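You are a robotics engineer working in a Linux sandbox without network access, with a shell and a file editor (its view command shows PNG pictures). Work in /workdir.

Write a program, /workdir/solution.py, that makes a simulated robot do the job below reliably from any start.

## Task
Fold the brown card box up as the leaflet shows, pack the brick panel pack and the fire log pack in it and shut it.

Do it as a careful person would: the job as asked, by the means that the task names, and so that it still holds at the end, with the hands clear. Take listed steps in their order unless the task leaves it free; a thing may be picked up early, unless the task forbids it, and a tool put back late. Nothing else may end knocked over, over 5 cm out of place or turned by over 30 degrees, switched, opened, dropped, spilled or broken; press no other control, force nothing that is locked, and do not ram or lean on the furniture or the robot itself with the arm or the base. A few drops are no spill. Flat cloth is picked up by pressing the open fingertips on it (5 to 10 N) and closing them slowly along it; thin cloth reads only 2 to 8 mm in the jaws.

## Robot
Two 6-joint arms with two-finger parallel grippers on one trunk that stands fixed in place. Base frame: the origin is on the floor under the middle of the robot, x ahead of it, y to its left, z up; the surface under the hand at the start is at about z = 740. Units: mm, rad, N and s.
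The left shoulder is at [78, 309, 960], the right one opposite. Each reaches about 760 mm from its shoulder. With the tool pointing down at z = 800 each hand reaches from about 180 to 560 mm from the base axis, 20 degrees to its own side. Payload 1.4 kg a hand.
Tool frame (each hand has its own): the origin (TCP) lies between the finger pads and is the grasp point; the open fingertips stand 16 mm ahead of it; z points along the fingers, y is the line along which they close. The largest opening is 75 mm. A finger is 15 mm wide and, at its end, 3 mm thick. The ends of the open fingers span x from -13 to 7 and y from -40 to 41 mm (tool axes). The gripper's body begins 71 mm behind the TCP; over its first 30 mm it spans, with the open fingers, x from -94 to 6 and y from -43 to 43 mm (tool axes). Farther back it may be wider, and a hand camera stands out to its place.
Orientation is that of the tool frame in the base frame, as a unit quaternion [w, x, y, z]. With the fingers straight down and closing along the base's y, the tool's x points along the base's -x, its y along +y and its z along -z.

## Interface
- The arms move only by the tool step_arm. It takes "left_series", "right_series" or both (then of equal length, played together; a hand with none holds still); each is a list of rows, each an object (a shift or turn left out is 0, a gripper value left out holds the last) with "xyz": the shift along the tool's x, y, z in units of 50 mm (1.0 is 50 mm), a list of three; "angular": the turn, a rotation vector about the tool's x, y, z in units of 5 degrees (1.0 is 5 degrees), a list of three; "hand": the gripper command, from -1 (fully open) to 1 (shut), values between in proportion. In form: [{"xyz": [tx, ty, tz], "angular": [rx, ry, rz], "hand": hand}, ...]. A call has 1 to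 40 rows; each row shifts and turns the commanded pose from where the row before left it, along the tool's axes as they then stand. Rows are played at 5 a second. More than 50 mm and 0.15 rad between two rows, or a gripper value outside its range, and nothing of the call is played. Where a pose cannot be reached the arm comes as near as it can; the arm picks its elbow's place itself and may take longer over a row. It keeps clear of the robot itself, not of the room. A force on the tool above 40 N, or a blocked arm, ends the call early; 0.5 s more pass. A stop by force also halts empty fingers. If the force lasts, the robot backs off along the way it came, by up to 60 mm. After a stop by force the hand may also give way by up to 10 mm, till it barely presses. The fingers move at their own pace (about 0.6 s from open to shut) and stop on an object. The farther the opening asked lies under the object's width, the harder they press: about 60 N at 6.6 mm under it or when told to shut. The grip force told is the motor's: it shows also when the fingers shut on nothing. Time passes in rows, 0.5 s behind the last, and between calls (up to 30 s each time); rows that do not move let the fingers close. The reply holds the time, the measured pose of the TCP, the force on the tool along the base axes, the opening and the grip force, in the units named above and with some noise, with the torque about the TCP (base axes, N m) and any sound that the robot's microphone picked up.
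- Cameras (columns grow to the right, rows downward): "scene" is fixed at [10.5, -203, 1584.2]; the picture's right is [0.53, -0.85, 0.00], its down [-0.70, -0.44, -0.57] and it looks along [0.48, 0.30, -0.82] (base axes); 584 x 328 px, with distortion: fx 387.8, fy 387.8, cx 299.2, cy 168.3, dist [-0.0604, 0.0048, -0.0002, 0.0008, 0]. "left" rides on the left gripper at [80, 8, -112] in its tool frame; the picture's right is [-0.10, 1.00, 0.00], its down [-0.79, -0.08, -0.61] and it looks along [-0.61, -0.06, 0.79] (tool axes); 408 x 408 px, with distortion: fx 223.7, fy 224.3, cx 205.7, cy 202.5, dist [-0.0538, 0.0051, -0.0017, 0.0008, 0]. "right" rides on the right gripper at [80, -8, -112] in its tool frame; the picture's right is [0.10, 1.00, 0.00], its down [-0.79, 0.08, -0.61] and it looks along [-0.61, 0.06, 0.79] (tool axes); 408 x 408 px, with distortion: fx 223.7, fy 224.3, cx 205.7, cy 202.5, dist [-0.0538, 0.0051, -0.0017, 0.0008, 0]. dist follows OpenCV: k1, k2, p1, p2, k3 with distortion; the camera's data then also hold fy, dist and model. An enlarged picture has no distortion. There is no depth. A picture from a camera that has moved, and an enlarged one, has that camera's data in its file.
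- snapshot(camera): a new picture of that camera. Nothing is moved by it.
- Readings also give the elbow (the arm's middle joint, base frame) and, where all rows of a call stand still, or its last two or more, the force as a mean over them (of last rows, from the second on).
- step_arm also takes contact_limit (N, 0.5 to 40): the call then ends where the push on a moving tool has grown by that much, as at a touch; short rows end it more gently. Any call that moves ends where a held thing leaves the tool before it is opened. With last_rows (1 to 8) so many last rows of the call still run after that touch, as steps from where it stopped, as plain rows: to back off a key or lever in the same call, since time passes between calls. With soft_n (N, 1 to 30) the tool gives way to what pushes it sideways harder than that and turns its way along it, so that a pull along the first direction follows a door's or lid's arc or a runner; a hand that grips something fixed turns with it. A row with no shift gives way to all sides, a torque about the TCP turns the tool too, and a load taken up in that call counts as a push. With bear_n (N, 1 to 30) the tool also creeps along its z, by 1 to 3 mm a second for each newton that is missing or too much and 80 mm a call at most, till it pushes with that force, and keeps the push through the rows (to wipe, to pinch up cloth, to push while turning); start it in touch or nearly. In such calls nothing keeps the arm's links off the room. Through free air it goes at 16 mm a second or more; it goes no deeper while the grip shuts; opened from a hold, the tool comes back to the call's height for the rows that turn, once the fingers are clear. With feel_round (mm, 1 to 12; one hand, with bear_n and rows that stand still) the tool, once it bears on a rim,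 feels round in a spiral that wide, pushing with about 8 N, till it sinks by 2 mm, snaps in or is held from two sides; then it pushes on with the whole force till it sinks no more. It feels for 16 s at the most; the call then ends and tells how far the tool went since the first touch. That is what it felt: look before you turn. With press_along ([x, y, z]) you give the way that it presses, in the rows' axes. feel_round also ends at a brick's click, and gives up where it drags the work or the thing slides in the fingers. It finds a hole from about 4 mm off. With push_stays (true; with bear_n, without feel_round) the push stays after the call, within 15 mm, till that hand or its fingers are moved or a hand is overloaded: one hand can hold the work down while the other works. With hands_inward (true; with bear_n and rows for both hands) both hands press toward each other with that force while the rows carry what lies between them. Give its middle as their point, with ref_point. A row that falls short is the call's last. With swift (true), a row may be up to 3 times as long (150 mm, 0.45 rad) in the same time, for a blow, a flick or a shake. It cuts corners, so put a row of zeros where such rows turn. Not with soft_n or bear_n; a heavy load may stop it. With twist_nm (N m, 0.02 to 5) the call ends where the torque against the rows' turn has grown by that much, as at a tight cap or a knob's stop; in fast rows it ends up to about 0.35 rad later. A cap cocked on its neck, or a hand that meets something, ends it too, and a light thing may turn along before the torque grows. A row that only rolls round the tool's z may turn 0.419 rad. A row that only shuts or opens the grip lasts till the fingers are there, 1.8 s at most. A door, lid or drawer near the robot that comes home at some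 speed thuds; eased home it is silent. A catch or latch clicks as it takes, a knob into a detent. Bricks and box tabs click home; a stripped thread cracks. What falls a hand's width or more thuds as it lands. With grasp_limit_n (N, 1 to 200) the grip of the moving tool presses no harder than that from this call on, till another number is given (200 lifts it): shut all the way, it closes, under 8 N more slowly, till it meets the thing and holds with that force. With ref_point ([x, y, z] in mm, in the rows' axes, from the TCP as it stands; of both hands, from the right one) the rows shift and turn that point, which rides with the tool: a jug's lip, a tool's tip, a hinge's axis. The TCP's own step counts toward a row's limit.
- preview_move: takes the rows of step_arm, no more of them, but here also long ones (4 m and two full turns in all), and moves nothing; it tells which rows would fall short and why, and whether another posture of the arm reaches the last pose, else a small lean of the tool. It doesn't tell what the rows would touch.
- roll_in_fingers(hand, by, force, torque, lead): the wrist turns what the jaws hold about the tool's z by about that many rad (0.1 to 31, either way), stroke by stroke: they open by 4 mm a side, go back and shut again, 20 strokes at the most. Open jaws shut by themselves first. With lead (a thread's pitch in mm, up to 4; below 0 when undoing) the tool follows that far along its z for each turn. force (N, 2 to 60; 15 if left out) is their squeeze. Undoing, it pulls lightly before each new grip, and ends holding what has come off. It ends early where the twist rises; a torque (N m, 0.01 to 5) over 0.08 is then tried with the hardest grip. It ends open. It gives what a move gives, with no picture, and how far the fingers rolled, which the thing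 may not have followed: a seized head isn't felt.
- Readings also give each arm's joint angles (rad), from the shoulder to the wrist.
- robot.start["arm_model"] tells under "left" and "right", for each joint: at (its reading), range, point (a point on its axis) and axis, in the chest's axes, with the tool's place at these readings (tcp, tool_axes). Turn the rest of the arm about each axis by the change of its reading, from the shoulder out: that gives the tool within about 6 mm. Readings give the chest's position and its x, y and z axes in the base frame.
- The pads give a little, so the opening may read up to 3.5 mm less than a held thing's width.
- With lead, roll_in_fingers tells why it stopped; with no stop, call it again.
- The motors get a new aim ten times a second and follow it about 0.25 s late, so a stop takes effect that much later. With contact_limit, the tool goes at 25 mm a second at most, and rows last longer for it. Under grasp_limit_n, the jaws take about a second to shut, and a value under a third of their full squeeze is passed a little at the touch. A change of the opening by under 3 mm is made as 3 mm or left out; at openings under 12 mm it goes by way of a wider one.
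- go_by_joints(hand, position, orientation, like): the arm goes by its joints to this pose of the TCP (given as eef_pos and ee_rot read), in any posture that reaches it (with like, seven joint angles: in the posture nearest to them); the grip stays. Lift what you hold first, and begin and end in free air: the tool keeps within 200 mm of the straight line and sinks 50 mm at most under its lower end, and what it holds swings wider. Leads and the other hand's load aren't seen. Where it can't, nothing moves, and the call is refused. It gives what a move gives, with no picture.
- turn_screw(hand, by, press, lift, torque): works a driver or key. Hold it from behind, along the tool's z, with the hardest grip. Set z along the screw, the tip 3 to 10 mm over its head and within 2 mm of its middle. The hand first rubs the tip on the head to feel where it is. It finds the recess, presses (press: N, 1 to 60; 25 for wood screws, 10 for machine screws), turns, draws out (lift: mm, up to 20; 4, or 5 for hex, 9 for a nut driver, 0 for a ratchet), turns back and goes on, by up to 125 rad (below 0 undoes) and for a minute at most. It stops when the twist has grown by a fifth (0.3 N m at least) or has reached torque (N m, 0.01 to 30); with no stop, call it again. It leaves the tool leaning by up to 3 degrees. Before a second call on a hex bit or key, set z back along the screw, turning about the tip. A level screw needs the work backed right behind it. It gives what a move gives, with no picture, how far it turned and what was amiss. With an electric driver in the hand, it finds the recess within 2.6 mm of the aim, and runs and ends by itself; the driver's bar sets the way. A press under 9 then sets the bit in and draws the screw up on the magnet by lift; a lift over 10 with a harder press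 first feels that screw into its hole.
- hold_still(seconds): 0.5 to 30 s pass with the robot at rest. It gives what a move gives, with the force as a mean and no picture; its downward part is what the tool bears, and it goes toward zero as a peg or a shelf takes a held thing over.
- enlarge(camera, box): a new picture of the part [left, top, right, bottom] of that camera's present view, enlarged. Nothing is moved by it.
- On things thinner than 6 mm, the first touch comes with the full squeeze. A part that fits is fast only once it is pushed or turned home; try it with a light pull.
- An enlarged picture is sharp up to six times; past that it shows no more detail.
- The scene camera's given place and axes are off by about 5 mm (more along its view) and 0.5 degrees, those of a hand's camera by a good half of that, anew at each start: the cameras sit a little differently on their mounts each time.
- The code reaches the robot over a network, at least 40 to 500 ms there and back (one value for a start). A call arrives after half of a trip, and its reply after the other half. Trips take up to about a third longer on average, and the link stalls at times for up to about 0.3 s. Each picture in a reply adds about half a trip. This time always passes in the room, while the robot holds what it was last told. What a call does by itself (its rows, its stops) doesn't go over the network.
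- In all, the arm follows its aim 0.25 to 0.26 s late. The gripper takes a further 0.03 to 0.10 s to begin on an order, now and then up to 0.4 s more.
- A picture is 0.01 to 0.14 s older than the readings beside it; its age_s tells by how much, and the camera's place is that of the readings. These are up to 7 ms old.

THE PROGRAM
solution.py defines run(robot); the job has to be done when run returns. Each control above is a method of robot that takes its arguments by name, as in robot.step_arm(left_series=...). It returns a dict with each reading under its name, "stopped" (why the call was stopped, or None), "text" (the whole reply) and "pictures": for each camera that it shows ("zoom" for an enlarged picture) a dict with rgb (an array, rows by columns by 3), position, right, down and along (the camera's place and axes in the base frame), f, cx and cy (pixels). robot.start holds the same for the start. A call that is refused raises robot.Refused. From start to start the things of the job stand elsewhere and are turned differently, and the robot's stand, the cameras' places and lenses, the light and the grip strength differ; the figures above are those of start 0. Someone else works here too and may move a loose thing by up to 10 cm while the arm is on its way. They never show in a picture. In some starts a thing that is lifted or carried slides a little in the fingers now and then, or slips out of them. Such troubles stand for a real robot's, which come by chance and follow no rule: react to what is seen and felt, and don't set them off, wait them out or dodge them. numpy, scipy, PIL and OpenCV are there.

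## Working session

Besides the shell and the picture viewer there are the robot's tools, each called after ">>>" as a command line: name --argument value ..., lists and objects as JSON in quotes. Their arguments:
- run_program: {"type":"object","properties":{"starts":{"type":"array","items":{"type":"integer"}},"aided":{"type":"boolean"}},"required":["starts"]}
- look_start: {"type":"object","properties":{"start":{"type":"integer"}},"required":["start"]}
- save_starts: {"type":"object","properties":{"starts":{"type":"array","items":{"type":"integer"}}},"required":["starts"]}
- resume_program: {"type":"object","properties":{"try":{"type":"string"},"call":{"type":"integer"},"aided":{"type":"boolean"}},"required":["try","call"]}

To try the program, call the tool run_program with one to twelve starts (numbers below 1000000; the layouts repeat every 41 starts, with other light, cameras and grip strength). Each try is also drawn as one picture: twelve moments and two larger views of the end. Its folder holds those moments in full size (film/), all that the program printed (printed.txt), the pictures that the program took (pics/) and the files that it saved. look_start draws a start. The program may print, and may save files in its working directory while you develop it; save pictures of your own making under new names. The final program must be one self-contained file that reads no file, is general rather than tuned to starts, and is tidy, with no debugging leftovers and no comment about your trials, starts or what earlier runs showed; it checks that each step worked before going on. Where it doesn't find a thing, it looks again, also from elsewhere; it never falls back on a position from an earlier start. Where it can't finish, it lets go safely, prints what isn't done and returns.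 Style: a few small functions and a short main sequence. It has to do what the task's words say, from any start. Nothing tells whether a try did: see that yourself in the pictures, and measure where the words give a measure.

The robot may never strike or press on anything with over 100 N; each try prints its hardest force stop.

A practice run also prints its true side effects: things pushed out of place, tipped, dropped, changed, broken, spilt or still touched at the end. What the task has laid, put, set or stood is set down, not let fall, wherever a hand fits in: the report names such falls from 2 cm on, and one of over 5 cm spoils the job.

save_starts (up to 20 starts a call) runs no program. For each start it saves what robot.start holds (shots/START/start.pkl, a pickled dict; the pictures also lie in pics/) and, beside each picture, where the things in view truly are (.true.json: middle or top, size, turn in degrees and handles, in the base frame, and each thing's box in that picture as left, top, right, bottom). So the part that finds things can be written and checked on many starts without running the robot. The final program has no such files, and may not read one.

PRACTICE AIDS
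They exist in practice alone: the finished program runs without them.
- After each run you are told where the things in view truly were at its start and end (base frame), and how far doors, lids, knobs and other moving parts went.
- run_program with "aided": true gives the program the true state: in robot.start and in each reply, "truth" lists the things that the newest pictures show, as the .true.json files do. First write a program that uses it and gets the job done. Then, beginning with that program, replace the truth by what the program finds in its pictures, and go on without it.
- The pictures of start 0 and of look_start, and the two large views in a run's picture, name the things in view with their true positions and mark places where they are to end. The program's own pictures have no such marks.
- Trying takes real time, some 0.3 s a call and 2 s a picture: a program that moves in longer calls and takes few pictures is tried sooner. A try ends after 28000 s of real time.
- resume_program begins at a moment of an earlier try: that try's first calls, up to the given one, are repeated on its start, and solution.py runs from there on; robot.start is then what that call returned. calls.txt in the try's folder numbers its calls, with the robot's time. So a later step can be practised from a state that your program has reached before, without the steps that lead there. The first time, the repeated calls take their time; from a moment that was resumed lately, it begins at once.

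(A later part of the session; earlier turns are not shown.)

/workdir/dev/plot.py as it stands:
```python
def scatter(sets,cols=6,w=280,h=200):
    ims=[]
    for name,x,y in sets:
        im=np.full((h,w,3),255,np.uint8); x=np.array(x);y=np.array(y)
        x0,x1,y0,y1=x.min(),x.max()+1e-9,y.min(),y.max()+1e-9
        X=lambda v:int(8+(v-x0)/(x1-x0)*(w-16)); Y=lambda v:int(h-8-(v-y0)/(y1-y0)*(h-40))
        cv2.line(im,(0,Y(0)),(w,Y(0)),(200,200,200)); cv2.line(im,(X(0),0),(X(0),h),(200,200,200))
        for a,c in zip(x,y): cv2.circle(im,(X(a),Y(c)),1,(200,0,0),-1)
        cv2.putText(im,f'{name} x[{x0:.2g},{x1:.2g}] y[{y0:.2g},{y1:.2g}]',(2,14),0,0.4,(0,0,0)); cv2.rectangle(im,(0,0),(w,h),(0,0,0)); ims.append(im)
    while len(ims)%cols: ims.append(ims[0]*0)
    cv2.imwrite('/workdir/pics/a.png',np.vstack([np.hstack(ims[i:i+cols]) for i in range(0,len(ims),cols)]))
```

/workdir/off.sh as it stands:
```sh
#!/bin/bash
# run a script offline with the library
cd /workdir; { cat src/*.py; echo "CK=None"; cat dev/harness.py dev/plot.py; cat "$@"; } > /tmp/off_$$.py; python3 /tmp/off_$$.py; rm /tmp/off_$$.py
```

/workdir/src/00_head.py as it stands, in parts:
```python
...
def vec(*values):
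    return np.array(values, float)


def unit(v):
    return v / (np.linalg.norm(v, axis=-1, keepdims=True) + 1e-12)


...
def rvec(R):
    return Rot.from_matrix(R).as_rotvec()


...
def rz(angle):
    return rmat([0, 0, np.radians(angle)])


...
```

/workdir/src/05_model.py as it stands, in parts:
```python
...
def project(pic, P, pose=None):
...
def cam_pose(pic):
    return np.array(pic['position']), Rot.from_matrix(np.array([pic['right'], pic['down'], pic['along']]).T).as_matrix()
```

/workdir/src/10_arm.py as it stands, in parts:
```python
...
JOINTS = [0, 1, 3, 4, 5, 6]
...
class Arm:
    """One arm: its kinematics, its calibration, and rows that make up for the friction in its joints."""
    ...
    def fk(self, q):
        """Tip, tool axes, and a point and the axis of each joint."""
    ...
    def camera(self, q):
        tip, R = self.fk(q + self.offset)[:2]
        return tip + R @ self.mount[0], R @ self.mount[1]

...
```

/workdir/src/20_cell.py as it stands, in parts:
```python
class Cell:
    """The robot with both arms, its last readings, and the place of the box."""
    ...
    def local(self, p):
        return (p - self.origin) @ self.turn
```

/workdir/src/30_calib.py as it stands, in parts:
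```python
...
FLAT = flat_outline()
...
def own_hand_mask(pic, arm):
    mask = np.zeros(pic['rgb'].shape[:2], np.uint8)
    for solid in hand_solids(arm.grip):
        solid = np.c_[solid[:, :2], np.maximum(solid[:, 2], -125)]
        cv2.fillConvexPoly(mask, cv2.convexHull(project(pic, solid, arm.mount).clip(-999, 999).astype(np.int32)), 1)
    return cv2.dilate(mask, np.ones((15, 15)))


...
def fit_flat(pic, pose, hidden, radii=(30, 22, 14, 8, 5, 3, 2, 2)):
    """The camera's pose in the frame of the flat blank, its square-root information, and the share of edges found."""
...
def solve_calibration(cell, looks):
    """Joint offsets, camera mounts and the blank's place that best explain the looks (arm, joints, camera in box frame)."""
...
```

```bash
cd /workdir; cat > /tmp/a.py <<'EOF'
np.set_printoptions(precision=2)
st=pickle.load(open('shots/0/start.pkl','rb'))
out=pickle.load(open('runs/008_start0/out.pkl','rb'))[:11]
c0=vec(400,26,740); Rb=rz(24); ims=[]
for cam,pic,arms,_,_ in out:
    arm=Arm(None,cam,st); arm.grip=0; q=arms[cam]['q']; pos,R=arm.camera(q); p0,R0=cam_pose(pic)
    hid=own_hand_mask(pic,arm)
    f=fit_flat(pic,(Rb.T@(pos-c0),Rb.T@R),hid); p2,R2=c0+Rb@f[0][0],Rb@f[0][1]
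    tip=arm.fk(q)[0]; dR=R2@R.T
    print(cam,np.degrees(q).round(),pos-p0,np.degrees(rvec(R@R0.T)),f[1:],p2+dR@(tip-pos)-tip,np.degrees(rvec(dR)))
    im=pic['rgb'][:,:,::-1].copy(); im[hid>0]//=2
    for p in project(pic,FLAT[0],f[0]):
        if abs(p).max()<1000: cv2.circle(im,(int(p[0]+.5),int(p[1]+.5)),0,(0,0,255),-1)
    ims.append(im)
cv2.imwrite('pics/a.png',np.hstack([ims[i] for i in (1,2,4,10)]))
EOF
./off.sh /tmp/a.py
```

```text
left [39. 29. 90. 42. 90. -0.] [0.52 0.31 0.09] [-0.17  0.08  0.35] (np.int64(294), np.int64(334)) [ 3.53 10.4  -2.59] [3.41 1.71 1.96]
left [14. 55. 68. 60. 55. 14.] [-0.4  -0.38 -0.36] [ 0.1  -0.22 -0.26] (np.int64(225), np.int64(268)) [3.74 5.01 0.15] [2.93 3.14 1.31]
left [ 57.  37. 102.  40. 120. -22.] [ 0.35  0.53 -0.81] [-0.1   0.16  0.33] (np.int64(323), np.int64(365)) [8.81 8.34 4.65] [ 3.17 -0.5   1.4 ]
left [ 40.  52.  68.  50.  90. -69.] [-0.79 -1.56  0.27] [-0.01  0.2  -0.28] (np.int64(181), np.int64(199)) [ 1.95 10.34 -0.5 ] [3.09 1.09 2.31]
left [ 46.  27. 124. -15.  95.   5.] [ 0.65  0.76 -0.23] [ 0.05  0.03 -0.05] (np.int64(172), np.int64(219)) [ 5.34 13.23 -8.3 ] [2.74 1.89 2.53]
left [27. 44. 87. 52. 81. 57.] [-0.87 -0.75 -0.17] [ 0.04 -0.24 -0.29] (np.int64(214), np.int64(221)) [4.43 9.54 0.77] [3.53 1.84 1.88]
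right [44. 36. 78. 45. 90. -0.] [ 0.14 -0.39  0.11] [ 0.2   0.12 -0.26] (np.int64(280), np.int64(291)) [ 1.65  0.06 -4.89] [-0.35 -0.87  0.53]
right [39. 49. 80. 42. 61. 37.] [-0.83  0.39 -0.  ] [-0.01 -0.05  0.28] (np.int64(151), np.int64(151)) [ 1.35 -1.22 -6.43] [-0.21 -1.45 -0.1 ]
right [32. 59. 55. 57. 88. 59.] [ 0.91 -1.05  0.06] [-0.06 -0.1  -0.04] (np.int64(198), np.int64(198)) [ 1.61 -1.01 -4.91] [-0.56 -1.27 -0.07]
right [ 39.  22. 132. -18.  87.  -3.] [ 0.04 -0.65 -0.11] [ 0.09  0.16 -0.2 ] (np.int64(277), np.int64(342)) [ 1.65 -0.25 -0.58] [-0.3  -0.89  0.35]
right [ 56.  67.  42.  73. 100. -57.] [ 1.23 -0.59  0.02] [ 0.08 -0.18 -0.08] (np.int64(180), np.int64(187)) [ 0.18 -0.   -7.32] [-0.37 -1.02  0.12]
```

View /workdir/pics/a.png

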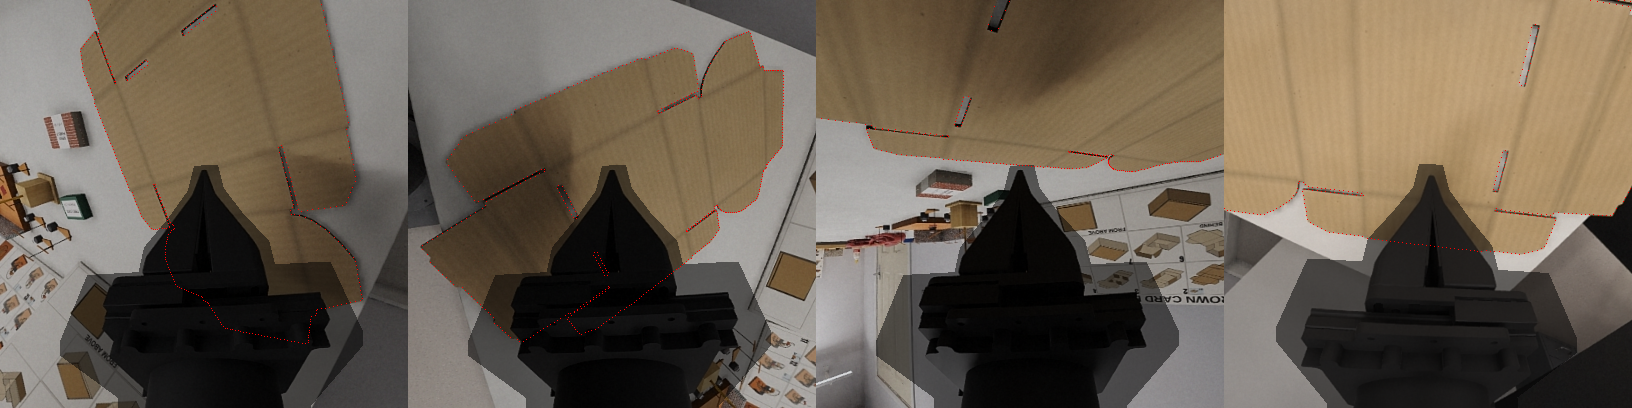

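```bash
cd /workdir; cat > /tmp/a.py <<'EOF'
np.set_printoptions(precision=1)
st=pickle.load(open('shots/0/start.pkl','rb'))
out=pickle.load(open('runs/008_start0/out.pkl','rb'))[:11]
class R_: start=st
c=Cell(R_); c.origin=vec(400,26,740); c.turn=rz(24); c.trust=1; looks=[]
for cam,pic,arms,_,_ in out:
    arm=getattr(c,cam); arm.grip=0; q=arms[cam]['q']; pos,R=arm.camera(q)
    looks.append((arm,q,fit_flat(pic,(c.local(pos),c.turn.T@R),own_hand_mask(pic,arm))[0]))
allr=pickle.load(open('/tmp/allr.pkl','rb'))
for side in ('left','right'):
  for r in allr[0,side]:
    looks.append((getattr(c,side),np.array(r['L'][side+'_joint angles'])[JOINTS],(c.local(r['cam2'][0]),c.turn.T@r['cam2'][1])))
e=solve_calibration(c,looks); print(e[:11]); print(e[11:].std(0))
print([(np.degrees(a.offset), a.mount[0]) for a in c.arms], c.origin)
print(c.left.points,c.left.axes.round(4).tolist())
EOF
./off.sh /tmp/a.py
```

```text
[[ 0.9 -0.1  2.3 -1.2 -0.6  1.4]
 [-2.6  4.  -2.2  0.5  1.4 -0.2]
 [-2.6 -1.6  0.9 -0.2  0.4  0.4]
 [ 0.6  1.5 -0.1  1.   0.9 -1.2]
 [ 1.9 -5.   1.8 -1.2 -0.2  0.7]
 [-1.5  0.5 -1.5 -0.7  1.6 -1.3]
 [ 0.8  1.5  2.3  1.1 -0.8 -1.5]
 [-0.6  3.4  1.7 -0.6  0.6  0.7]
 [ 1.6  2.3  1.1 -0.5 -0.7  1.3]
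 [ 0.8  1.4 -1.2  1.1 -0.1 -2.1]
 [ 1.7  0.5  6.3  0.6  1.5  1.6]]
[2.8 2.8 1.6 2.4 2.1 2.7]
[(array([-0.7,  1.3, -1.6,  3.5,  2. ,  1.5]), array([  79.4,    7.7, -129.3])), (array([ 1. , -0.1,  0.4, -0.6,  1.2, -0.1]), array([  80.6,   -7.5, -124.8]))] [395.8  29.6 740. ]
[[  59.9  300.1  919. ]
 [  77.6  309.5  959.9]
 [ 172.4  360.1 1201. ]
 [ 394.8  478.8 1190.8]
 [ 430.5  497.9 1117.3]
 [ 395.9  479.9 1081.5]] [[0.0, 0.0, -1.0], [-0.4709, 0.8822, 0.0], [-0.4709, 0.8822, 0.0], [-0.4709, 0.8822, 0.0], [0.8821, 0.4709, 0.0138], [-0.0065, -0.0171, 0.9998]]
```

```bash
cd /workdir; cat > /tmp/a.py <<'EOF'
np.set_printoptions(precision=2)
allr=pickle.load(open('/tmp/allr.pkl','rb'))
for (s,side),res in allr.items():
    if s==15: continue
    st=pickle.load(open(f'shots/{s}/start.pkl','rb')); c=Arm(None,side,st); data,_=pickle.load(open(f'runs/006_start{s}/data.pkl','rb')); seq=[d[3] for d in data if d[0]==side]
    Jx=[];Y=[];Rs=[];DQ=[];G=[];T=[];Q=[]
    for r in res:
        q=np.array(r['L'][side+'_joint angles'])[JOINTS]; p,R,P,A=c.fk(q); tip=r['tip']
        i=[k for k,x in enumerate(seq) if x['time']==r['L']['time']][0]
        DQ.append(q-np.array(seq[max(i-1,0)][side+'_joint angles'])[JOINTS]); Q.append(q)
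        Jx.append(np.vstack([np.cross(A,tip-P).T,150*A.T])); Y.append(np.r_[r['tip2']-tip,150*rvec(r['dR'])]); Rs.append(R)
        G.append(np.vstack([np.array([unit(P[2]-P[1]),unit(P[3]-P[2]),unit(P[4]-P[3]),A[1]]).T,np.zeros((3,4))]))
        T.append(np.array([np.r_[np.cross(a,tip-P[0]),150*a] for a in np.eye(3)[:2]]).T)
    Jx,Y,Rs,DQ,G,T,Q=map(np.array,(Jx,Y,Rs,DQ,G,T,Q)); n=len(Y)
    mount=np.zeros((n,6,6)); mount[:,:3,:3]=Rs; mount[:,3:,3:]=Rs
    base=np.zeros((n,6,3)); base[:,:3]=np.eye(3)
    a4=Q[:,1]+Q[:,2]+Q[:,3]; g=np.stack([0*a4,np.sin(Q[:,1]),np.sin(Q[:,1]+Q[:,2]-.24),np.sin(a4)*np.sin(Q[:,4]),np.cos(a4)*np.cos(Q[:,4]),0*a4],1)
    def fit(name,**blocks):
        A=np.concatenate([b*sd for b,sd in blocks.values()],2).reshape(n*6,-1)
        x=np.linalg.solve(A.T@A/0.49+np.eye(A.shape[1]),A.T@Y.ravel()/0.49); e=(Y.ravel()-A@x).reshape(n,6); k=0; o=''
        for nm,(b,sd) in blocks.items():
            v=x[k:k+b.shape[2]]*sd; k+=b.shape[2]
            if nm not in('dir',): o+=f' {nm}{v*(57.3 if sd<0.1 else 1)}'
        print('  ',name,e.std(0),o if name in('base','all') else '')
    print(s,side)
    B=dict(mount=(mount,3),off=(Jx,0.03),dir=(Jx*np.tanh(DQ/0.01)[:,None,:],0.01))
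    fit('none',**B); fit('base',**B,base=(base,6)); fit('base+tilt',**B,base=(base,6),tilt=(T,.01));fit('links',**B,links=(G,3)); fit('base+sag',**B,base=(base,6),sag=(Jx*g[:,None,:],.02)); fit('all',**B,base=(base,6),tilt=(T,.01),links=(G,3),sag=(Jx*g[:,None,:],.02))
EOF
./off.sh /tmp/a.py
```

```text
0 left
   none [1.94 2.12 1.47 0.56 0.81 0.59] 
   base [0.93 0.67 0.81 0.46 0.52 0.5 ]  mount[-1.61  0.96 -5.35 -0.28 -0.34 -1.54] off[-0.03  0.45  0.56  2.35  1.91  1.1 ] base[12.52 -4.06  0.66]
   base+tilt [0.84 0.63 0.69 0.43 0.5  0.35] 
   links [0.99 1.58 1.25 0.42 0.55 0.52] 
   base+sag [0.72 0.67 0.76 0.44 0.45 0.51] 
   all [0.6  0.6  0.52 0.27 0.42 0.33]  mount[-2.29  1.22 -3.99 -0.33 -0.23 -1.64] off[-0.07  1.22 -0.    2.55  1.39  1.14] base[13.54 -5.34 -0.64] tilt[ 0.06 -1.03] links[-1.23 -1.27 -2.53  0.31] sag[ 0.    0.4   0.01  0.73 -0.55  0.  ]
0 right
   none [0.95 1.28 1.16 0.52 0.6  0.4 ] 
   base [0.87 1.08 1.17 0.56 0.56 0.42]  mount[-0.74  0.4   0.84 -0.7  -0.83  0.19] off[ 0.69 -0.25  1.   -1.19  1.17  0.2 ] base[ 2.75 -1.08 -0.05]
   base+tilt [0.71 0.94 0.78 0.51 0.48 0.37] 
   links [0.93 1.27 1.13 0.53 0.59 0.4 ] 
   base+sag [0.77 1.11 1.14 0.55 0.49 0.41] 
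   all [0.55 0.86 0.7  0.45 0.33 0.39]  mount[-1.05 -0.25  0.61 -0.96 -0.9   0.38] off[ 0.65  0.03  0.65 -0.89  0.52  0.26] base[ 4.8  -0.87 -1.18] tilt[-0.43 -0.85] links[-0.7  -3.05  1.52  0.99] sag[ 0.    0.36 -0.08  0.67 -0.06  0.  ]
14 left
   none [0.62 0.72 0.73 0.5  0.56 0.49] 
   base [0.64 0.69 0.47 0.42 0.49 0.48]  mount[-2.14 -0.11 -1.96 -0.02 -0.54  1.19] off[-0.02  0.24  0.44 -1.7   0.37 -0.97] base[-2.67 -1.59  2.44]
   base+tilt [0.58 0.68 0.4  0.41 0.46 0.47] 
   links [0.49 0.64 0.53 0.41 0.51 0.47] 
   base+sag [0.55 0.67 0.45 0.43 0.35 0.47] 
   all [0.46 0.64 0.36 0.41 0.31 0.44]  mount[-2.61  0.46 -1.26 -0.19 -0.48  1.03] off[-0.08  0.03  0.25 -1.59  0.04 -1.02] base[-1.08 -1.28  2.07] tilt[ 0.22 -0.34] links[-1.32 -0.42 -0.61 -1.54] sag[ 0.    0.43  0.14  0.7  -0.24  0.  ]
14 right
   none [1.11 1.01 0.66 0.34 0.47 0.51] 
   base [0.89 0.8  0.74 0.38 0.5  0.51]  mount[ 4.39  1.77 -4.68 -0.57  0.19  1.11] off[0.28 0.03 0.35 0.07 1.78 1.64] base[ 3.29  0.78 -1.15]
   base+tilt [0.79 0.82 0.7  0.34 0.5  0.39] 
   links [1.02 0.84 0.73 0.36 0.47 0.52] 
   base+sag [0.62 0.58 0.55 0.36 0.41 0.52] 
   all [0.58 0.56 0.48 0.33 0.31 0.38]  mount[ 4.07  1.14 -3.43 -0.63  0.25  1.47] off[ 0.37 -0.   -0.55  0.35  1.46  1.71] base[ 4.02  0.02 -3.19] tilt[-0.37 -0.28] links[ 0.84 -2.57  0.08  0.32] sag[0.   0.27 0.3  0.86 0.19 0.  ]
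```

```bash
cd /workdir && ls -la . src dev runs && cat src/00_head.py src/05_model.py src/08_hand.py
```

```text
.:
total 76
drwxr-xr-x  9 agent agent  4096 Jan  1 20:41 .
drwxr-xr-x 22 root  root   4096 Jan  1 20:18 ..
drwxr-xr-x  2 agent agent  4096 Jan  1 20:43 __pycache__
drwxr-xr-x  2 agent agent  4096 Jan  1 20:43 dev
-rw-r--r--  1 agent agent  1089 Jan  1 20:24 geo0.py
-rwxr-xr-x  1 agent agent   104 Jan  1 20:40 lg.sh
-rwxr-xr-x  1 agent agent   336 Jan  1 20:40 mk.sh
-rwxr-xr-x  1 agent agent   201 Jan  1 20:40 off.sh
drwxr-xr-x  2 agent agent  4096 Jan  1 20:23 pics
drwxr-xr-x 11 agent agent  4096 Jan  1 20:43 runs
drwxr-xr-x 22 agent agent  4096 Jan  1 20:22 shots
-rw-r--r--  1 agent agent 24571 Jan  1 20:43 solution.py
drwxr-xr-x  2 agent agent  4096 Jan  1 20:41 src
drwxr-xr-x  3 agent agent  4096 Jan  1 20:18 start0

dev:
total 68
drwxr-xr-x 2 agent agent 4096 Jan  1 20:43 .
drwxr-xr-x 9 agent agent 4096 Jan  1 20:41 ..
-rw-r--r-- 1 agent agent 1782 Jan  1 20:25 base0.py
-rw-r--r-- 1 agent agent 3614 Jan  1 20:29 base1.py
-rw-r--r-- 1 agent agent 1003 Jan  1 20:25 e1.py
-rw-r--r-- 1 agent agent  966 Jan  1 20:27 e2.py
-rw-r--r-- 1 agent agent  962 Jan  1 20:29 e3.py
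-rw-r--r-- 1 agent agent 1186 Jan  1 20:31 e4.py
-rw-r--r-- 1 agent agent  124 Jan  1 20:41 e5.py
-rw-r--r-- 1 agent agent 1261 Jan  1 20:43 e6.py
-rw-r--r-- 1 agent agent 2829 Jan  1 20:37 flatfit.py
-rw-r--r-- 1 agent agent 3718 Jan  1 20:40 harness.py
-rw-r--r-- 1 agent agent 1158 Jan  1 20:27 kin.py
-rw-r--r-- 1 agent agent 2505 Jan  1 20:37 model.py
-rw-r--r-- 1 agent agent  775 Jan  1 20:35 plot.py
-rw-r--r-- 1 agent agent  826 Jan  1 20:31 sheet.py
-rw-r--r-- 1 agent agent 1018 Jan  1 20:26 v1.py

runs:
total 44
drwxr-xr-x 11 agent agent 4096 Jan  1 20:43 .
drwxr-xr-x  9 agent agent 4096 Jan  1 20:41 ..
drwxr-xr-x  4 agent agent 4096 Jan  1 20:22 002_start0
drwxr-xr-x  4 agent agent 4096 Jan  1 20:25 003_start0
drwxr-xr-x  4 agent agent 4096 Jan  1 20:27 004_start0
drwxr-xr-x  4 agent agent 4096 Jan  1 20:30 005_start0
drwxr-xr-x  4 agent agent 4096 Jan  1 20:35 006_start0
drwxr-xr-x  4 agent agent 4096 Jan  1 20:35 006_start14
drwxr-xr-x  4 agent agent 4096 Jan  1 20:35 006_start15
drwxr-xr-x  4 agent agent 4096 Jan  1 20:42 007_start0
drwxr-xr-x  4 agent agent 4096 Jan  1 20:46 008_start0

src:
total 40
drwxr-xr-x 2 agent agent 4096 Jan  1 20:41 .
drwxr-xr-x 9 agent agent 4096 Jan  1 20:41 ..
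-rw-r--r-- 1 agent agent 1172 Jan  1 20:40 00_head.py
-rw-r--r-- 1 agent agent 2509 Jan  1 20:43 05_model.py
-rw-r--r-- 1 agent agent  603 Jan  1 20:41 08_hand.py
-rw-r--r-- 1 agent agent 7778 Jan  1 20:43 10_arm.py
-rw-r--r-- 1 agent agent  928 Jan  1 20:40 20_cell.py
-rw-r--r-- 1 agent agent 6594 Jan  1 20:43 30_calib.py
"""Fold the card box as the leaflet shows, pack the two packs and shut the lid. Units: mm, N, s; angles in degrees
unless they are joint angles or rotation vectors (rad)."""
import cv2
import numpy as np
from scipy.optimize import least_squares
from scipy.spatial.transform import Rotation as Rot

TABLE = 740.0
UP = np.array([0.0, 0.0, 1.0])
DOWN = np.diag([-1.0, 1.0, -1.0])       # the tool pointing straight down, its camera toward the robot
TIP = np.array([0.0, 0.0, 16.0])        # the end of the shut fingers in the tool frame


class Failed(Exception):
    """A step did not work and could not be made good."""


def vec(*values):
    return np.array(values, float)


def unit(v):
    return v / (np.linalg.norm(v, axis=-1, keepdims=True) + 1e-12)


def rmat(v):
    return cv2.Rodrigues(np.asarray(v, float))[0]


def rvec(R):
    return Rot.from_matrix(R).as_rotvec()


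def rx(angle):
    return rmat([np.radians(angle), 0, 0])


def ry(angle):
    return rmat([0, np.radians(angle), 0])


def rz(angle):
    return rmat([0, 0, np.radians(angle)])


def cosd(angle):
    return np.cos(np.radians(angle))


def sind(angle):
    return np.sin(np.radians(angle))


THICK = 2.8


def mirrored(half):
    return half + [(u, -v) for u, v in half[::-1]]


def box_panels():
    """name: (parent, a point of the crease, its axis, outline); u runs from the front wall to the lid, v to the left."""
    panels = {
        'floor': (None, (0, 0), (0, 0), mirrored([(-64, 76.5), (64, 76.5)])),
        'front': ('floor', (-64, 0), (0, 1), mirrored([(-115, 77), (-64, 77)])),
        'top': ('front', (-115, 0), (0, 1), mirrored([(-122, 73.5), (-115, 73.5)])),
        'inner': ('top', (-122, 0), (0, 1), mirrored([(-170, 24), (-173, 26.5), (-173, 57.5), (-170, 60),
                                                       (-170, 70.5), (-122, 73.5)])),
        'back': ('floor', (64, 0), (0, -1), mirrored([(64, 76.3), (115, 76.3)])),
        'lid': ('back', (115, 0), (0, -1), mirrored([(115, 72.3), (233, 72.3)])),
        'tuck': ('lid', (233, 0), (0, -1), mirrored([(233, 66.5), (275.5, 55)]))}
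    ear = [(61, 79.5), (119.4, 79.5), (119.4, 114.8), (100, 125.2), (61, 125.2)]
    wing = [(121.3, 72), (226, 72), (210, 114.3), (168, 114.3), (153, 106.2), (139.7, 97.8), (130.5, 89.8), (124.4, 81.3)]
    for s, name in ((1, 'left'), (-1, 'right')):
        panels[name + ' side'] = ('floor', (0, 76.5 * s), (s, 0), [(u, v * s) for u, v in
                                                                    [(-61, 76.5), (61, 76.5), (61, 127.3), (-61, 127.3)]])
        panels[name + ' front ear'] = (name + ' side', (-61, 0), (0, 1), [(-u, v * s) for u, v in ear])
        panels[name + ' back ear'] = (name + ' side', (61, 0), (0, -1), [(u, v * s) for u, v in ear])
        panels[name + ' wing'] = ('lid', (0, 72 * s), (s, 0), [(u, v * s) for u, v in wing])
    return panels


PANELS = box_panels()
SLOTS = [[(-59, 23.5 * s), (-54.5, 23.5 * s), (-54.5, 60 * s), (-59, 60 * s)] for s in (1, -1)]


def project(pic, P, pose=None):
    pos, R = pose if pose is not None else cam_pose(pic)
    d = (P - pos) @ R
    z = np.maximum(d[..., 2], 1e-3)
    x, y = d[..., 0] / z, d[..., 1] / z
    if 'dist' in pic:
        k1, k2, p1, p2 = pic['dist'][:4]
        r2 = np.minimum(x * x + y * y, 4.0)
        g = 1 + k1 * r2 + k2 * r2 * r2
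        x, y = x * g + 2 * p1 * x * y + p2 * (r2 + 2 * x * x), y * g + p1 * (r2 + 2 * y * y) + 2 * p2 * x * y
    return np.stack([pic['f'] * x + pic['cx'], pic.get('fy', pic['f']) * y + pic['cy']], -1)


def cam_pose(pic):
    return np.array(pic['position']), Rot.from_matrix(np.array([pic['right'], pic['down'], pic['along']]).T).as_matrix()


def block(xs, ys, zs):
    return np.array([(x, y, z) for x in xs for y in ys for z in zs], float)


def hand_solids(opening):
    """The hand as convex pieces, in tool axes from the tip."""
    sections = [(0, -5, 3), (-26, -29, 6), (-48, -50, 15), (-65, -93, 23.5), (-82, -93, 23.5)]   # z, least x, thickness
    solids = [np.vstack([block((x, 6.5), (s * opening / 2, s * (opening / 2 + t)), (z,)) for z, x, t in pair])
              for s in (1, -1) for pair in zip(sections, sections[1:])]
    return solids + [block((-90, 7), (-44, 44), (-78, -102)), block((-93, -15), (-29, 29), (-102, -160))]
```

```bash
cd /workdir && cat src/10_arm.py src/20_cell.py src/30_calib.py
```

```text
# ---------------------------------------------------------------- arms

JOINTS = [0, 1, 3, 4, 5, 6]
STIFFNESS = vec(80, 80, 80, 10, 10, 10) * 1000          # N mm / rad
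SLACK = np.radians([0.16, 0.03, 0, 0.08, 0.12, 0.12])   # half the play between a motor and its link
DEAD_BAND = np.radians([0.5, 1.3, 0.9, 0.75, 0.8, 0.6])  # first guess of how far friction keeps a joint from its aim


class Arm:
    """One arm: its kinematics, its calibration, and rows that make up for the friction in its joints."""

    def __init__(self, cell, side, start):
        self.cell, self.side = cell, side
        model, chest = start['arm_model'][side], np.array(start['chest position'])
        self.rest = np.array(model['at'])[JOINTS]
        self.limits = np.array(model['range'])[JOINTS]
        self.points = np.array(model['point'])[JOINTS] + chest
        self.axes = unit(np.array(model['axis'])[JOINTS])
        self.rest_R = Rot.from_matrix(np.array(model['tool_axes']).T).as_matrix()
        self.rest_tip = np.array(model['tcp']) + chest + self.rest_R @ TIP
        position, R = cam_pose(start['pictures'][side])
        self.mount = (self.rest_R.T @ (position - self.rest_tip), self.rest_R.T @ R)
        self.offset = np.zeros(6)                       # true joint angles less the readings
        self.lag = np.array([-DEAD_BAND, DEAD_BAND])    # aim less reading after a move backward, forward
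        self.goal = self.rest.copy()                    # where the joints are meant to be (as read)
        self.aim = self.rest.copy()                     # where they are told to be
        self.way = np.zeros(6)                          # the way in which each joint last went
        self.turned = self.rest.copy()                  # where it began to go that way
        self.grip = 75.0

    def fk(self, q):
        """Tip, tool axes, and a point and the axis of each joint."""
        R, t, points, axes = np.eye(3), np.zeros(3), [], []
        for point, axis, turn in zip(self.points, self.axes, q - self.rest):
            points.append(R @ point + t)
            axes.append(R @ axis)
            Ri = rmat(axis * turn)
            t, R = t + R @ (point - Ri @ point), R @ Ri
        return R @ self.rest_tip + t, R @ self.rest_R, np.array(points), np.array(axes)

    def ik(self, p, R, q, margin=0.06):
        """Joint readings near q that truly put the tip at (p, R), and by how many mm they miss it."""
        low, high = self.limits[:, 0] + margin, self.limits[:, 1] - margin
        low[2] = 0.42
        for _ in range(40):
            tip, axes_now, points, axes = self.fk(q + self.offset)
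            error = np.r_[p - tip, 150 * cv2.Rodrigues(R @ axes_now.T)[0].ravel()]
            if np.linalg.norm(error) < 0.05:
                break
            J = np.vstack([np.cross(axes, tip - points).T, 150 * axes.T])
            step = np.linalg.solve(J.T @ J + 30 * np.eye(6), J.T @ error)
            before, q = q, np.clip(q + step * min(1, 0.5 / np.abs(step).max()), low, high)
            if np.abs(q - before).max() < 1e-4:
                break
        return q, np.linalg.norm(error)

    def joints(self):
        motors = np.array(self.cell.last[self.side + '_joint angles'])[JOINTS]
        return np.clip(self.turned, motors - SLACK, motors + SLACK)

    def pose(self):
        return self.fk(self.joints() + self.offset)[:2]

    def meant(self):
        return self.fk(self.goal + self.offset)[:2]

    def camera(self, q):
        tip, R = self.fk(q + self.offset)[:2]
        return tip + R @ self.mount[0], R @ self.mount[1]

    def line(self, poses, pace):
        """Joint goals along straight lines through the poses, pace mm apart."""
        (p0, R0), q, goals = self.meant(), self.goal, []
        for p, R in poses:
            R = R0 if R is None else R
            turn = rvec(R0.T @ R)
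            n = int(max(1, np.ceil(np.linalg.norm(p - p0) / pace), np.ceil(np.linalg.norm(turn) / min(0.1, pace / 150))))
            for s in np.arange(1, n + 1) / n:
                q, miss = self.ik(p0 + (p - p0) * s, R0 @ rmat(turn * s), q)
                if miss > 3:
                    raise Failed(f'the {self.side} arm cannot reach {np.round(p)}')
                goals.append(q)
            p0, R0 = p, R
        return goals

    def sweep(self, q, pace=35):
        """Joint goals on the straight way in joint space to q, easing out."""
        poses = [self.fk(self.goal + (q - self.goal) * s)[:2] for s in np.linspace(0, 1, 9)]
        length = max(max(np.linalg.norm(b[0] - a[0]) / pace, np.linalg.norm(rvec(a[1].T @ b[1])) / 0.1)
                     for a, b in zip(poses, poses[1:])) * 8
        shares = np.arange(1, int(length) + 2) / (int(length) + 1)
        shares = np.r_[shares[:-1], 1 - shares[0] / 3, 1]
        return [self.goal + (q - self.goal) * s for s in shares]

    def row(self, aim):
        (p0, R0), (p1, R1) = self.fk(self.aim)[:2], self.fk(aim)[:2]
        self.aim = aim
        return {'xyz': list(R0.T @ (p1 - R1 @ TIP - p0 + R0 @ TIP) / 50), 'angular': list(np.degrees(rvec(R0.T @ R1)) / 5)}

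    def rows(self, goals, push=None):
        """Rows that take the joints through the goals, led by the friction's lag, pushing with the force `push`."""
        rows = []
        for q in goals:
            step = q - self.goal
            way = np.where(np.abs(step) > 4e-4, np.sign(step), self.way)
            self.turned, self.way = np.where(way != self.way, self.goal, self.turned), way
            lead = self.lag.mean(0) + self.way * (self.lag[1] - self.lag[0]) / 2
            if push is not None:
                tip, _, points, axes = self.fk(q + self.offset)
                lead = lead + np.cross(axes, tip - points) @ push / STIFFNESS
            aim = np.clip(q + lead, self.limits[:, 0] + 0.02, self.limits[:, 1] - 0.02)
            start, (p0, R0), (p1, R1) = self.aim, self.fk(self.aim)[:2], self.fk(aim)[:2]
            n = 1 + int(max(np.linalg.norm(p1 - p0) / 46, np.linalg.norm(rvec(R0.T @ R1)) / 0.14))
            rows += [self.row(start + (aim - start) * (i + 1) / n) for i in range(n)]
            self.goal = q
        return rows

    def run(self, goals, push=None, grip=None, rest=1):
        self.cell.play({self: self.with_grip(self.rows(goals, push), grip)}, rest)

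    def with_grip(self, rows, grip):
        if grip is not None:
            self.grip = grip
            rows = rows or [{}]
            rows[0]['hand'] = float(np.clip(1 - grip / 37.5, -1, 1))
        return rows

    def learn(self):
        """After a move through free air: note how far each joint lags its aim."""
        lag = self.aim - self.joints()
        for j in np.flatnonzero(self.way):
            k = int(self.way[j] > 0)
            guess = self.way[j] * DEAD_BAND[j]
            self.lag[k, j] += 0.7 * (np.clip(lag[j], guess - 0.02, guess + 0.02) - self.lag[k, j])

    def settle(self, tolerance=1.2, tries=4):
        """In free air: nudge the joints till the tip is where it is meant to be."""
        goal = self.goal
        for _ in range(tries):
            self.learn()
            if np.linalg.norm(self.pose()[0] - self.meant()[0]) < tolerance:
                break
            now = self.joints()
            self.goal = np.where(np.abs(goal - now) > 0.0015, now, goal)
            self.run([goal], rest=2)

    def move(self, *poses, pace=12, push=None, grip=None, settle=False):
        self.run(self.line(poses, pace), push, grip)
        if settle:
            self.settle()

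    def travel(self, p, R, grip=None, settle=True):
        q, miss = self.ik(p, R, self.goal)
        if miss > 3:
            raise Failed(f'the {self.side} arm cannot reach {np.round(p)}')
        self.run(self.sweep(q), grip=grip, rest=2)
        if settle:
            self.settle()


class Cell:
    """The robot with both arms, its last readings, and the place of the box."""

    def __init__(self, robot):
        self.robot, self.last = robot, robot.start
        self.left, self.right = Arm(self, 'left', robot.start), Arm(self, 'right', robot.start)
        self.arms = (self.left, self.right)

    def play(self, series, rest=1):
        count = max(len(rows) for rows in series.values()) + rest
        series = {arm: rows + [{'xyz': [0, 0, 0]}] * (count - len(rows)) for arm, rows in series.items()}
        for i in range(0, count, 40):
            self.last = self.robot.step_arm(**{arm.side + '_series': rows[i:i + 40] for arm, rows in series.items()})

    def snapshot(self, camera):
        return self.robot.snapshot(camera=camera)['pictures'][camera]

    def at(self, *p):
        return self.origin + self.turn @ vec(*p)

    def local(self, p):
        return (p - self.origin) @ self.turn


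# ---------------------------------------------------------------- calibration on the flat blank

def flat_outline(step=4):
    """Points on the outline of the flat blank, their outward normals, and whether they face open table."""
    sheet = np.zeros((2400, 4000), np.uint8)
    outlines = [panel[3] for panel in PANELS.values()]
    for outline, value in [(o, 1) for o in outlines] + [(o, 0) for o in SLOTS]:
        cv2.fillPoly(sheet, [np.round((np.array(outline) + [190, 150]) * 8).astype(np.int32)], value)

    def card(p):
        return sheet[int((p[1] + 150) * 8), int((p[0] + 190) * 8)]

    points, normals, clear = [], [], []
    for outline in outlines + SLOTS:
        for a, b in zip(np.array(outline, float), np.roll(outline, -1, 0)):
            count, normal = int(np.linalg.norm(b - a) / step), unit(vec(b[1] - a[1], a[0] - b[0]))
            for p in a + np.outer((np.arange(count) + 0.5) / max(count, 1), b - a):
                if card(p - normal) != card(p + normal):
                    out = normal if card(p - normal) else -normal
                    points.append([*p, THICK])
                    normals.append([*out, 0])
                    clear.append(not card(p + 6 * out))
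    return np.array(points), np.array(normals), np.array(clear)


FLAT = flat_outline()


def brownness(rgb):
    rgb = rgb.astype(np.float32)
    return (rgb[..., 0] - rgb[..., 2]) / (rgb.sum(-1) + 30)


def own_hand_mask(pic, arm):
    mask = np.zeros(pic['rgb'].shape[:2], np.uint8)
    for solid in hand_solids(arm.grip):
        solid = np.c_[solid[:, :2], np.maximum(solid[:, 2], -125)]
        cv2.fillConvexPoly(mask, cv2.convexHull(project(pic, solid, arm.mount).clip(-999, 999).astype(np.int32)), 1)
    return cv2.dilate(mask, np.ones((15, 15)))


def sample(image, xy, interpolation=cv2.INTER_LINEAR):
    xy = xy.astype(np.float32)
    return cv2.remap(image, xy[..., 0], xy[..., 1], interpolation, borderMode=cv2.BORDER_REPLICATE)


def fit_flat(pic, pose, hidden, radii=(30, 22, 14, 8, 5, 3, 2, 2)):
    """The camera's pose in the frame of the flat blank, its square-root information, and the share of edges found."""
    points, normals, clear = FLAT
    rgb = pic['rgb'].astype(np.float32)
    coarse = cv2.GaussianBlur(brownness(rgb), (0, 0), 0.7)
    fine = cv2.GaussianBlur(rgb[..., 0] - rgb[..., 2], (0, 0), 0.6) / 400

    def moved(x):
        return pose[0] + x[:3], rmat(x[3:]) @ pose[1]

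    x = np.zeros(6)
    for radius in radii:
        uv = project(pic, points, moved(x))
        along = project(pic, points + np.cross(normals, UP), moved(x)) - uv
        out = unit(np.c_[along[:, 1], -along[:, 0]])
        out *= np.sign(((project(pic, points + normals, moved(x)) - uv) * out).sum(1))[:, None]
        seen = (uv > 3).all(1) & (uv < np.array(fine.shape[::-1]) - 4).all(1) & (clear | (radius < 6))
        seen &= ((points - moved(x)[0]) @ moved(x)[1][:, 2] > 20) & (sample(hidden, uv[None], cv2.INTER_NEAREST)[0] == 0)
        steps = np.arange(-radius - 1, radius + 1.1, 0.25)
        grid = uv[:, None] + steps[None, :, None] * out[:, None]
        profile = sample(coarse if radius > 2 else fine, grid)
        drop = (profile[:, :-8] - profile[:, 8:]) * (sample(hidden, grid, cv2.INTER_NEAREST)[:, 4:-4] == 0)
        best = np.argmax(drop * (1 - 0.4 * np.abs(steps[4:-4]) / radius), 1)
        use = seen & (drop[np.arange(len(best)), best] > 0.03)
        if use.sum() < 25:
            return None
        target = uv + steps[4:-4][best, None] * out

        def misfit(x):
            return np.r_[((project(pic, points[use], moved(x)) - target[use]) * out[use]).sum(1), x[:3] / 20, x[3:] / 0.08]

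        result = least_squares(misfit, x, loss='cauchy', f_scale=max(0.4, radius / 5), x_scale=[1, 1, 1, .005, .005, .005])
        x = result.x
    return moved(x), np.sum(np.abs(misfit(x)[:-6]) < 0.8), seen.sum()


def solve_calibration(cell, looks):
    """Joint offsets, camera mounts and the blank's place that best explain the looks (arm, joints, camera in box frame)."""
    mounts = [arm.mount for arm in cell.arms]
    origin, turn = cell.origin, cell.turn

    def apply(x):
        cell.origin, cell.turn = origin + [x[0], x[1], 0], rmat(UP * x[2]) @ turn
        for arm, mount, y in zip(cell.arms, mounts, (x[3:15], x[15:])):
            arm.offset, arm.mount = y[:6], (mount[0] + y[6:9], rmat(y[9:]) @ mount[1])

    spread = np.r_[(0.5, 0.5, 0.003) if getattr(cell, 'trust', 0) else (10, 10, 0.03), np.tile([.012, .02, .03, .035, .035, .03, 2.5, 2.5, 2.5, .006, .006, .006], 2)]

    def misfit(x):
        apply(x * spread)
        errors = [x]
        for arm, q, (position, R) in looks:
            p, axes = arm.camera(q)
            lever = -arm.mount[0] @ arm.mount[1]
            errors += [(p + axes @ lever - cell.at(*position + R @ lever)) / 0.8, rvec(axes @ (cell.turn @ R).T) / 0.004]
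        return np.concatenate(errors)

    result = least_squares(misfit, np.zeros(27))
    return misfit(result.x)[27:].reshape(-1, 6)


def tool(lean=0, toward=0, roll=0):
    """Tool axes in the box frame: rolled from DOWN, then leaning with the wrist toward that heading."""
    return rmat(np.radians(lean) * vec(-sind(toward), cosd(toward), 0)) @ rz(roll) @ DOWN


def park(arm):
    s = 1 if arm.side == 'left' else -1
    arm.travel(vec(290, 330 * s, 990), ry(-15) @ DOWN, settle=False)


def calibrate(cell):
    looks = []
    for arm, other, s in ((cell.left, cell.right, 1), (cell.right, cell.left, -1)):
        park(other)
        heading = np.degrees(np.arctan2(*(cell.origin - arm.points[0])[1::-1]))
        for u, v, z, lean, toward, roll in [(0, 0, 130, 20, 180, 0), (60, 40, 70, 35, 110, 40), (-40, 60, 60, 30, 250, -40),
                                            (60, -40, 60, 10, 180, -70), (-30, -40, 60, 45, 180, 0), (0, 40, 50, 10, 90, 70)]:
            p, R = cell.at(u, v, z), rz(heading) @ tool(lean, toward, roll)
            if arm.ik(p, R, arm.goal)[1] > 1:
                continue
            arm.travel(p, R, grip=0)
            cell.last = cell.robot.hold_still(seconds=0.6)
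            pic = cell.snapshot(arm.side)
            position, axes = arm.camera(arm.joints())
            fit = fit_flat(pic, (cell.local(position), cell.turn.T @ axes), own_hand_mask(pic, arm))
            if fit and fit[1] > max(60, 0.6 * fit[2]):
                looks.append((arm, arm.joints(), fit[0]))
            log('look', fit and fit[1:])
    log(solve_calibration(cell, looks))
    log([(np.degrees(a.offset), a.mount[0]) for a in cell.arms], cell.origin, np.degrees(rvec(cell.turn)))
    park(cell.right)
```

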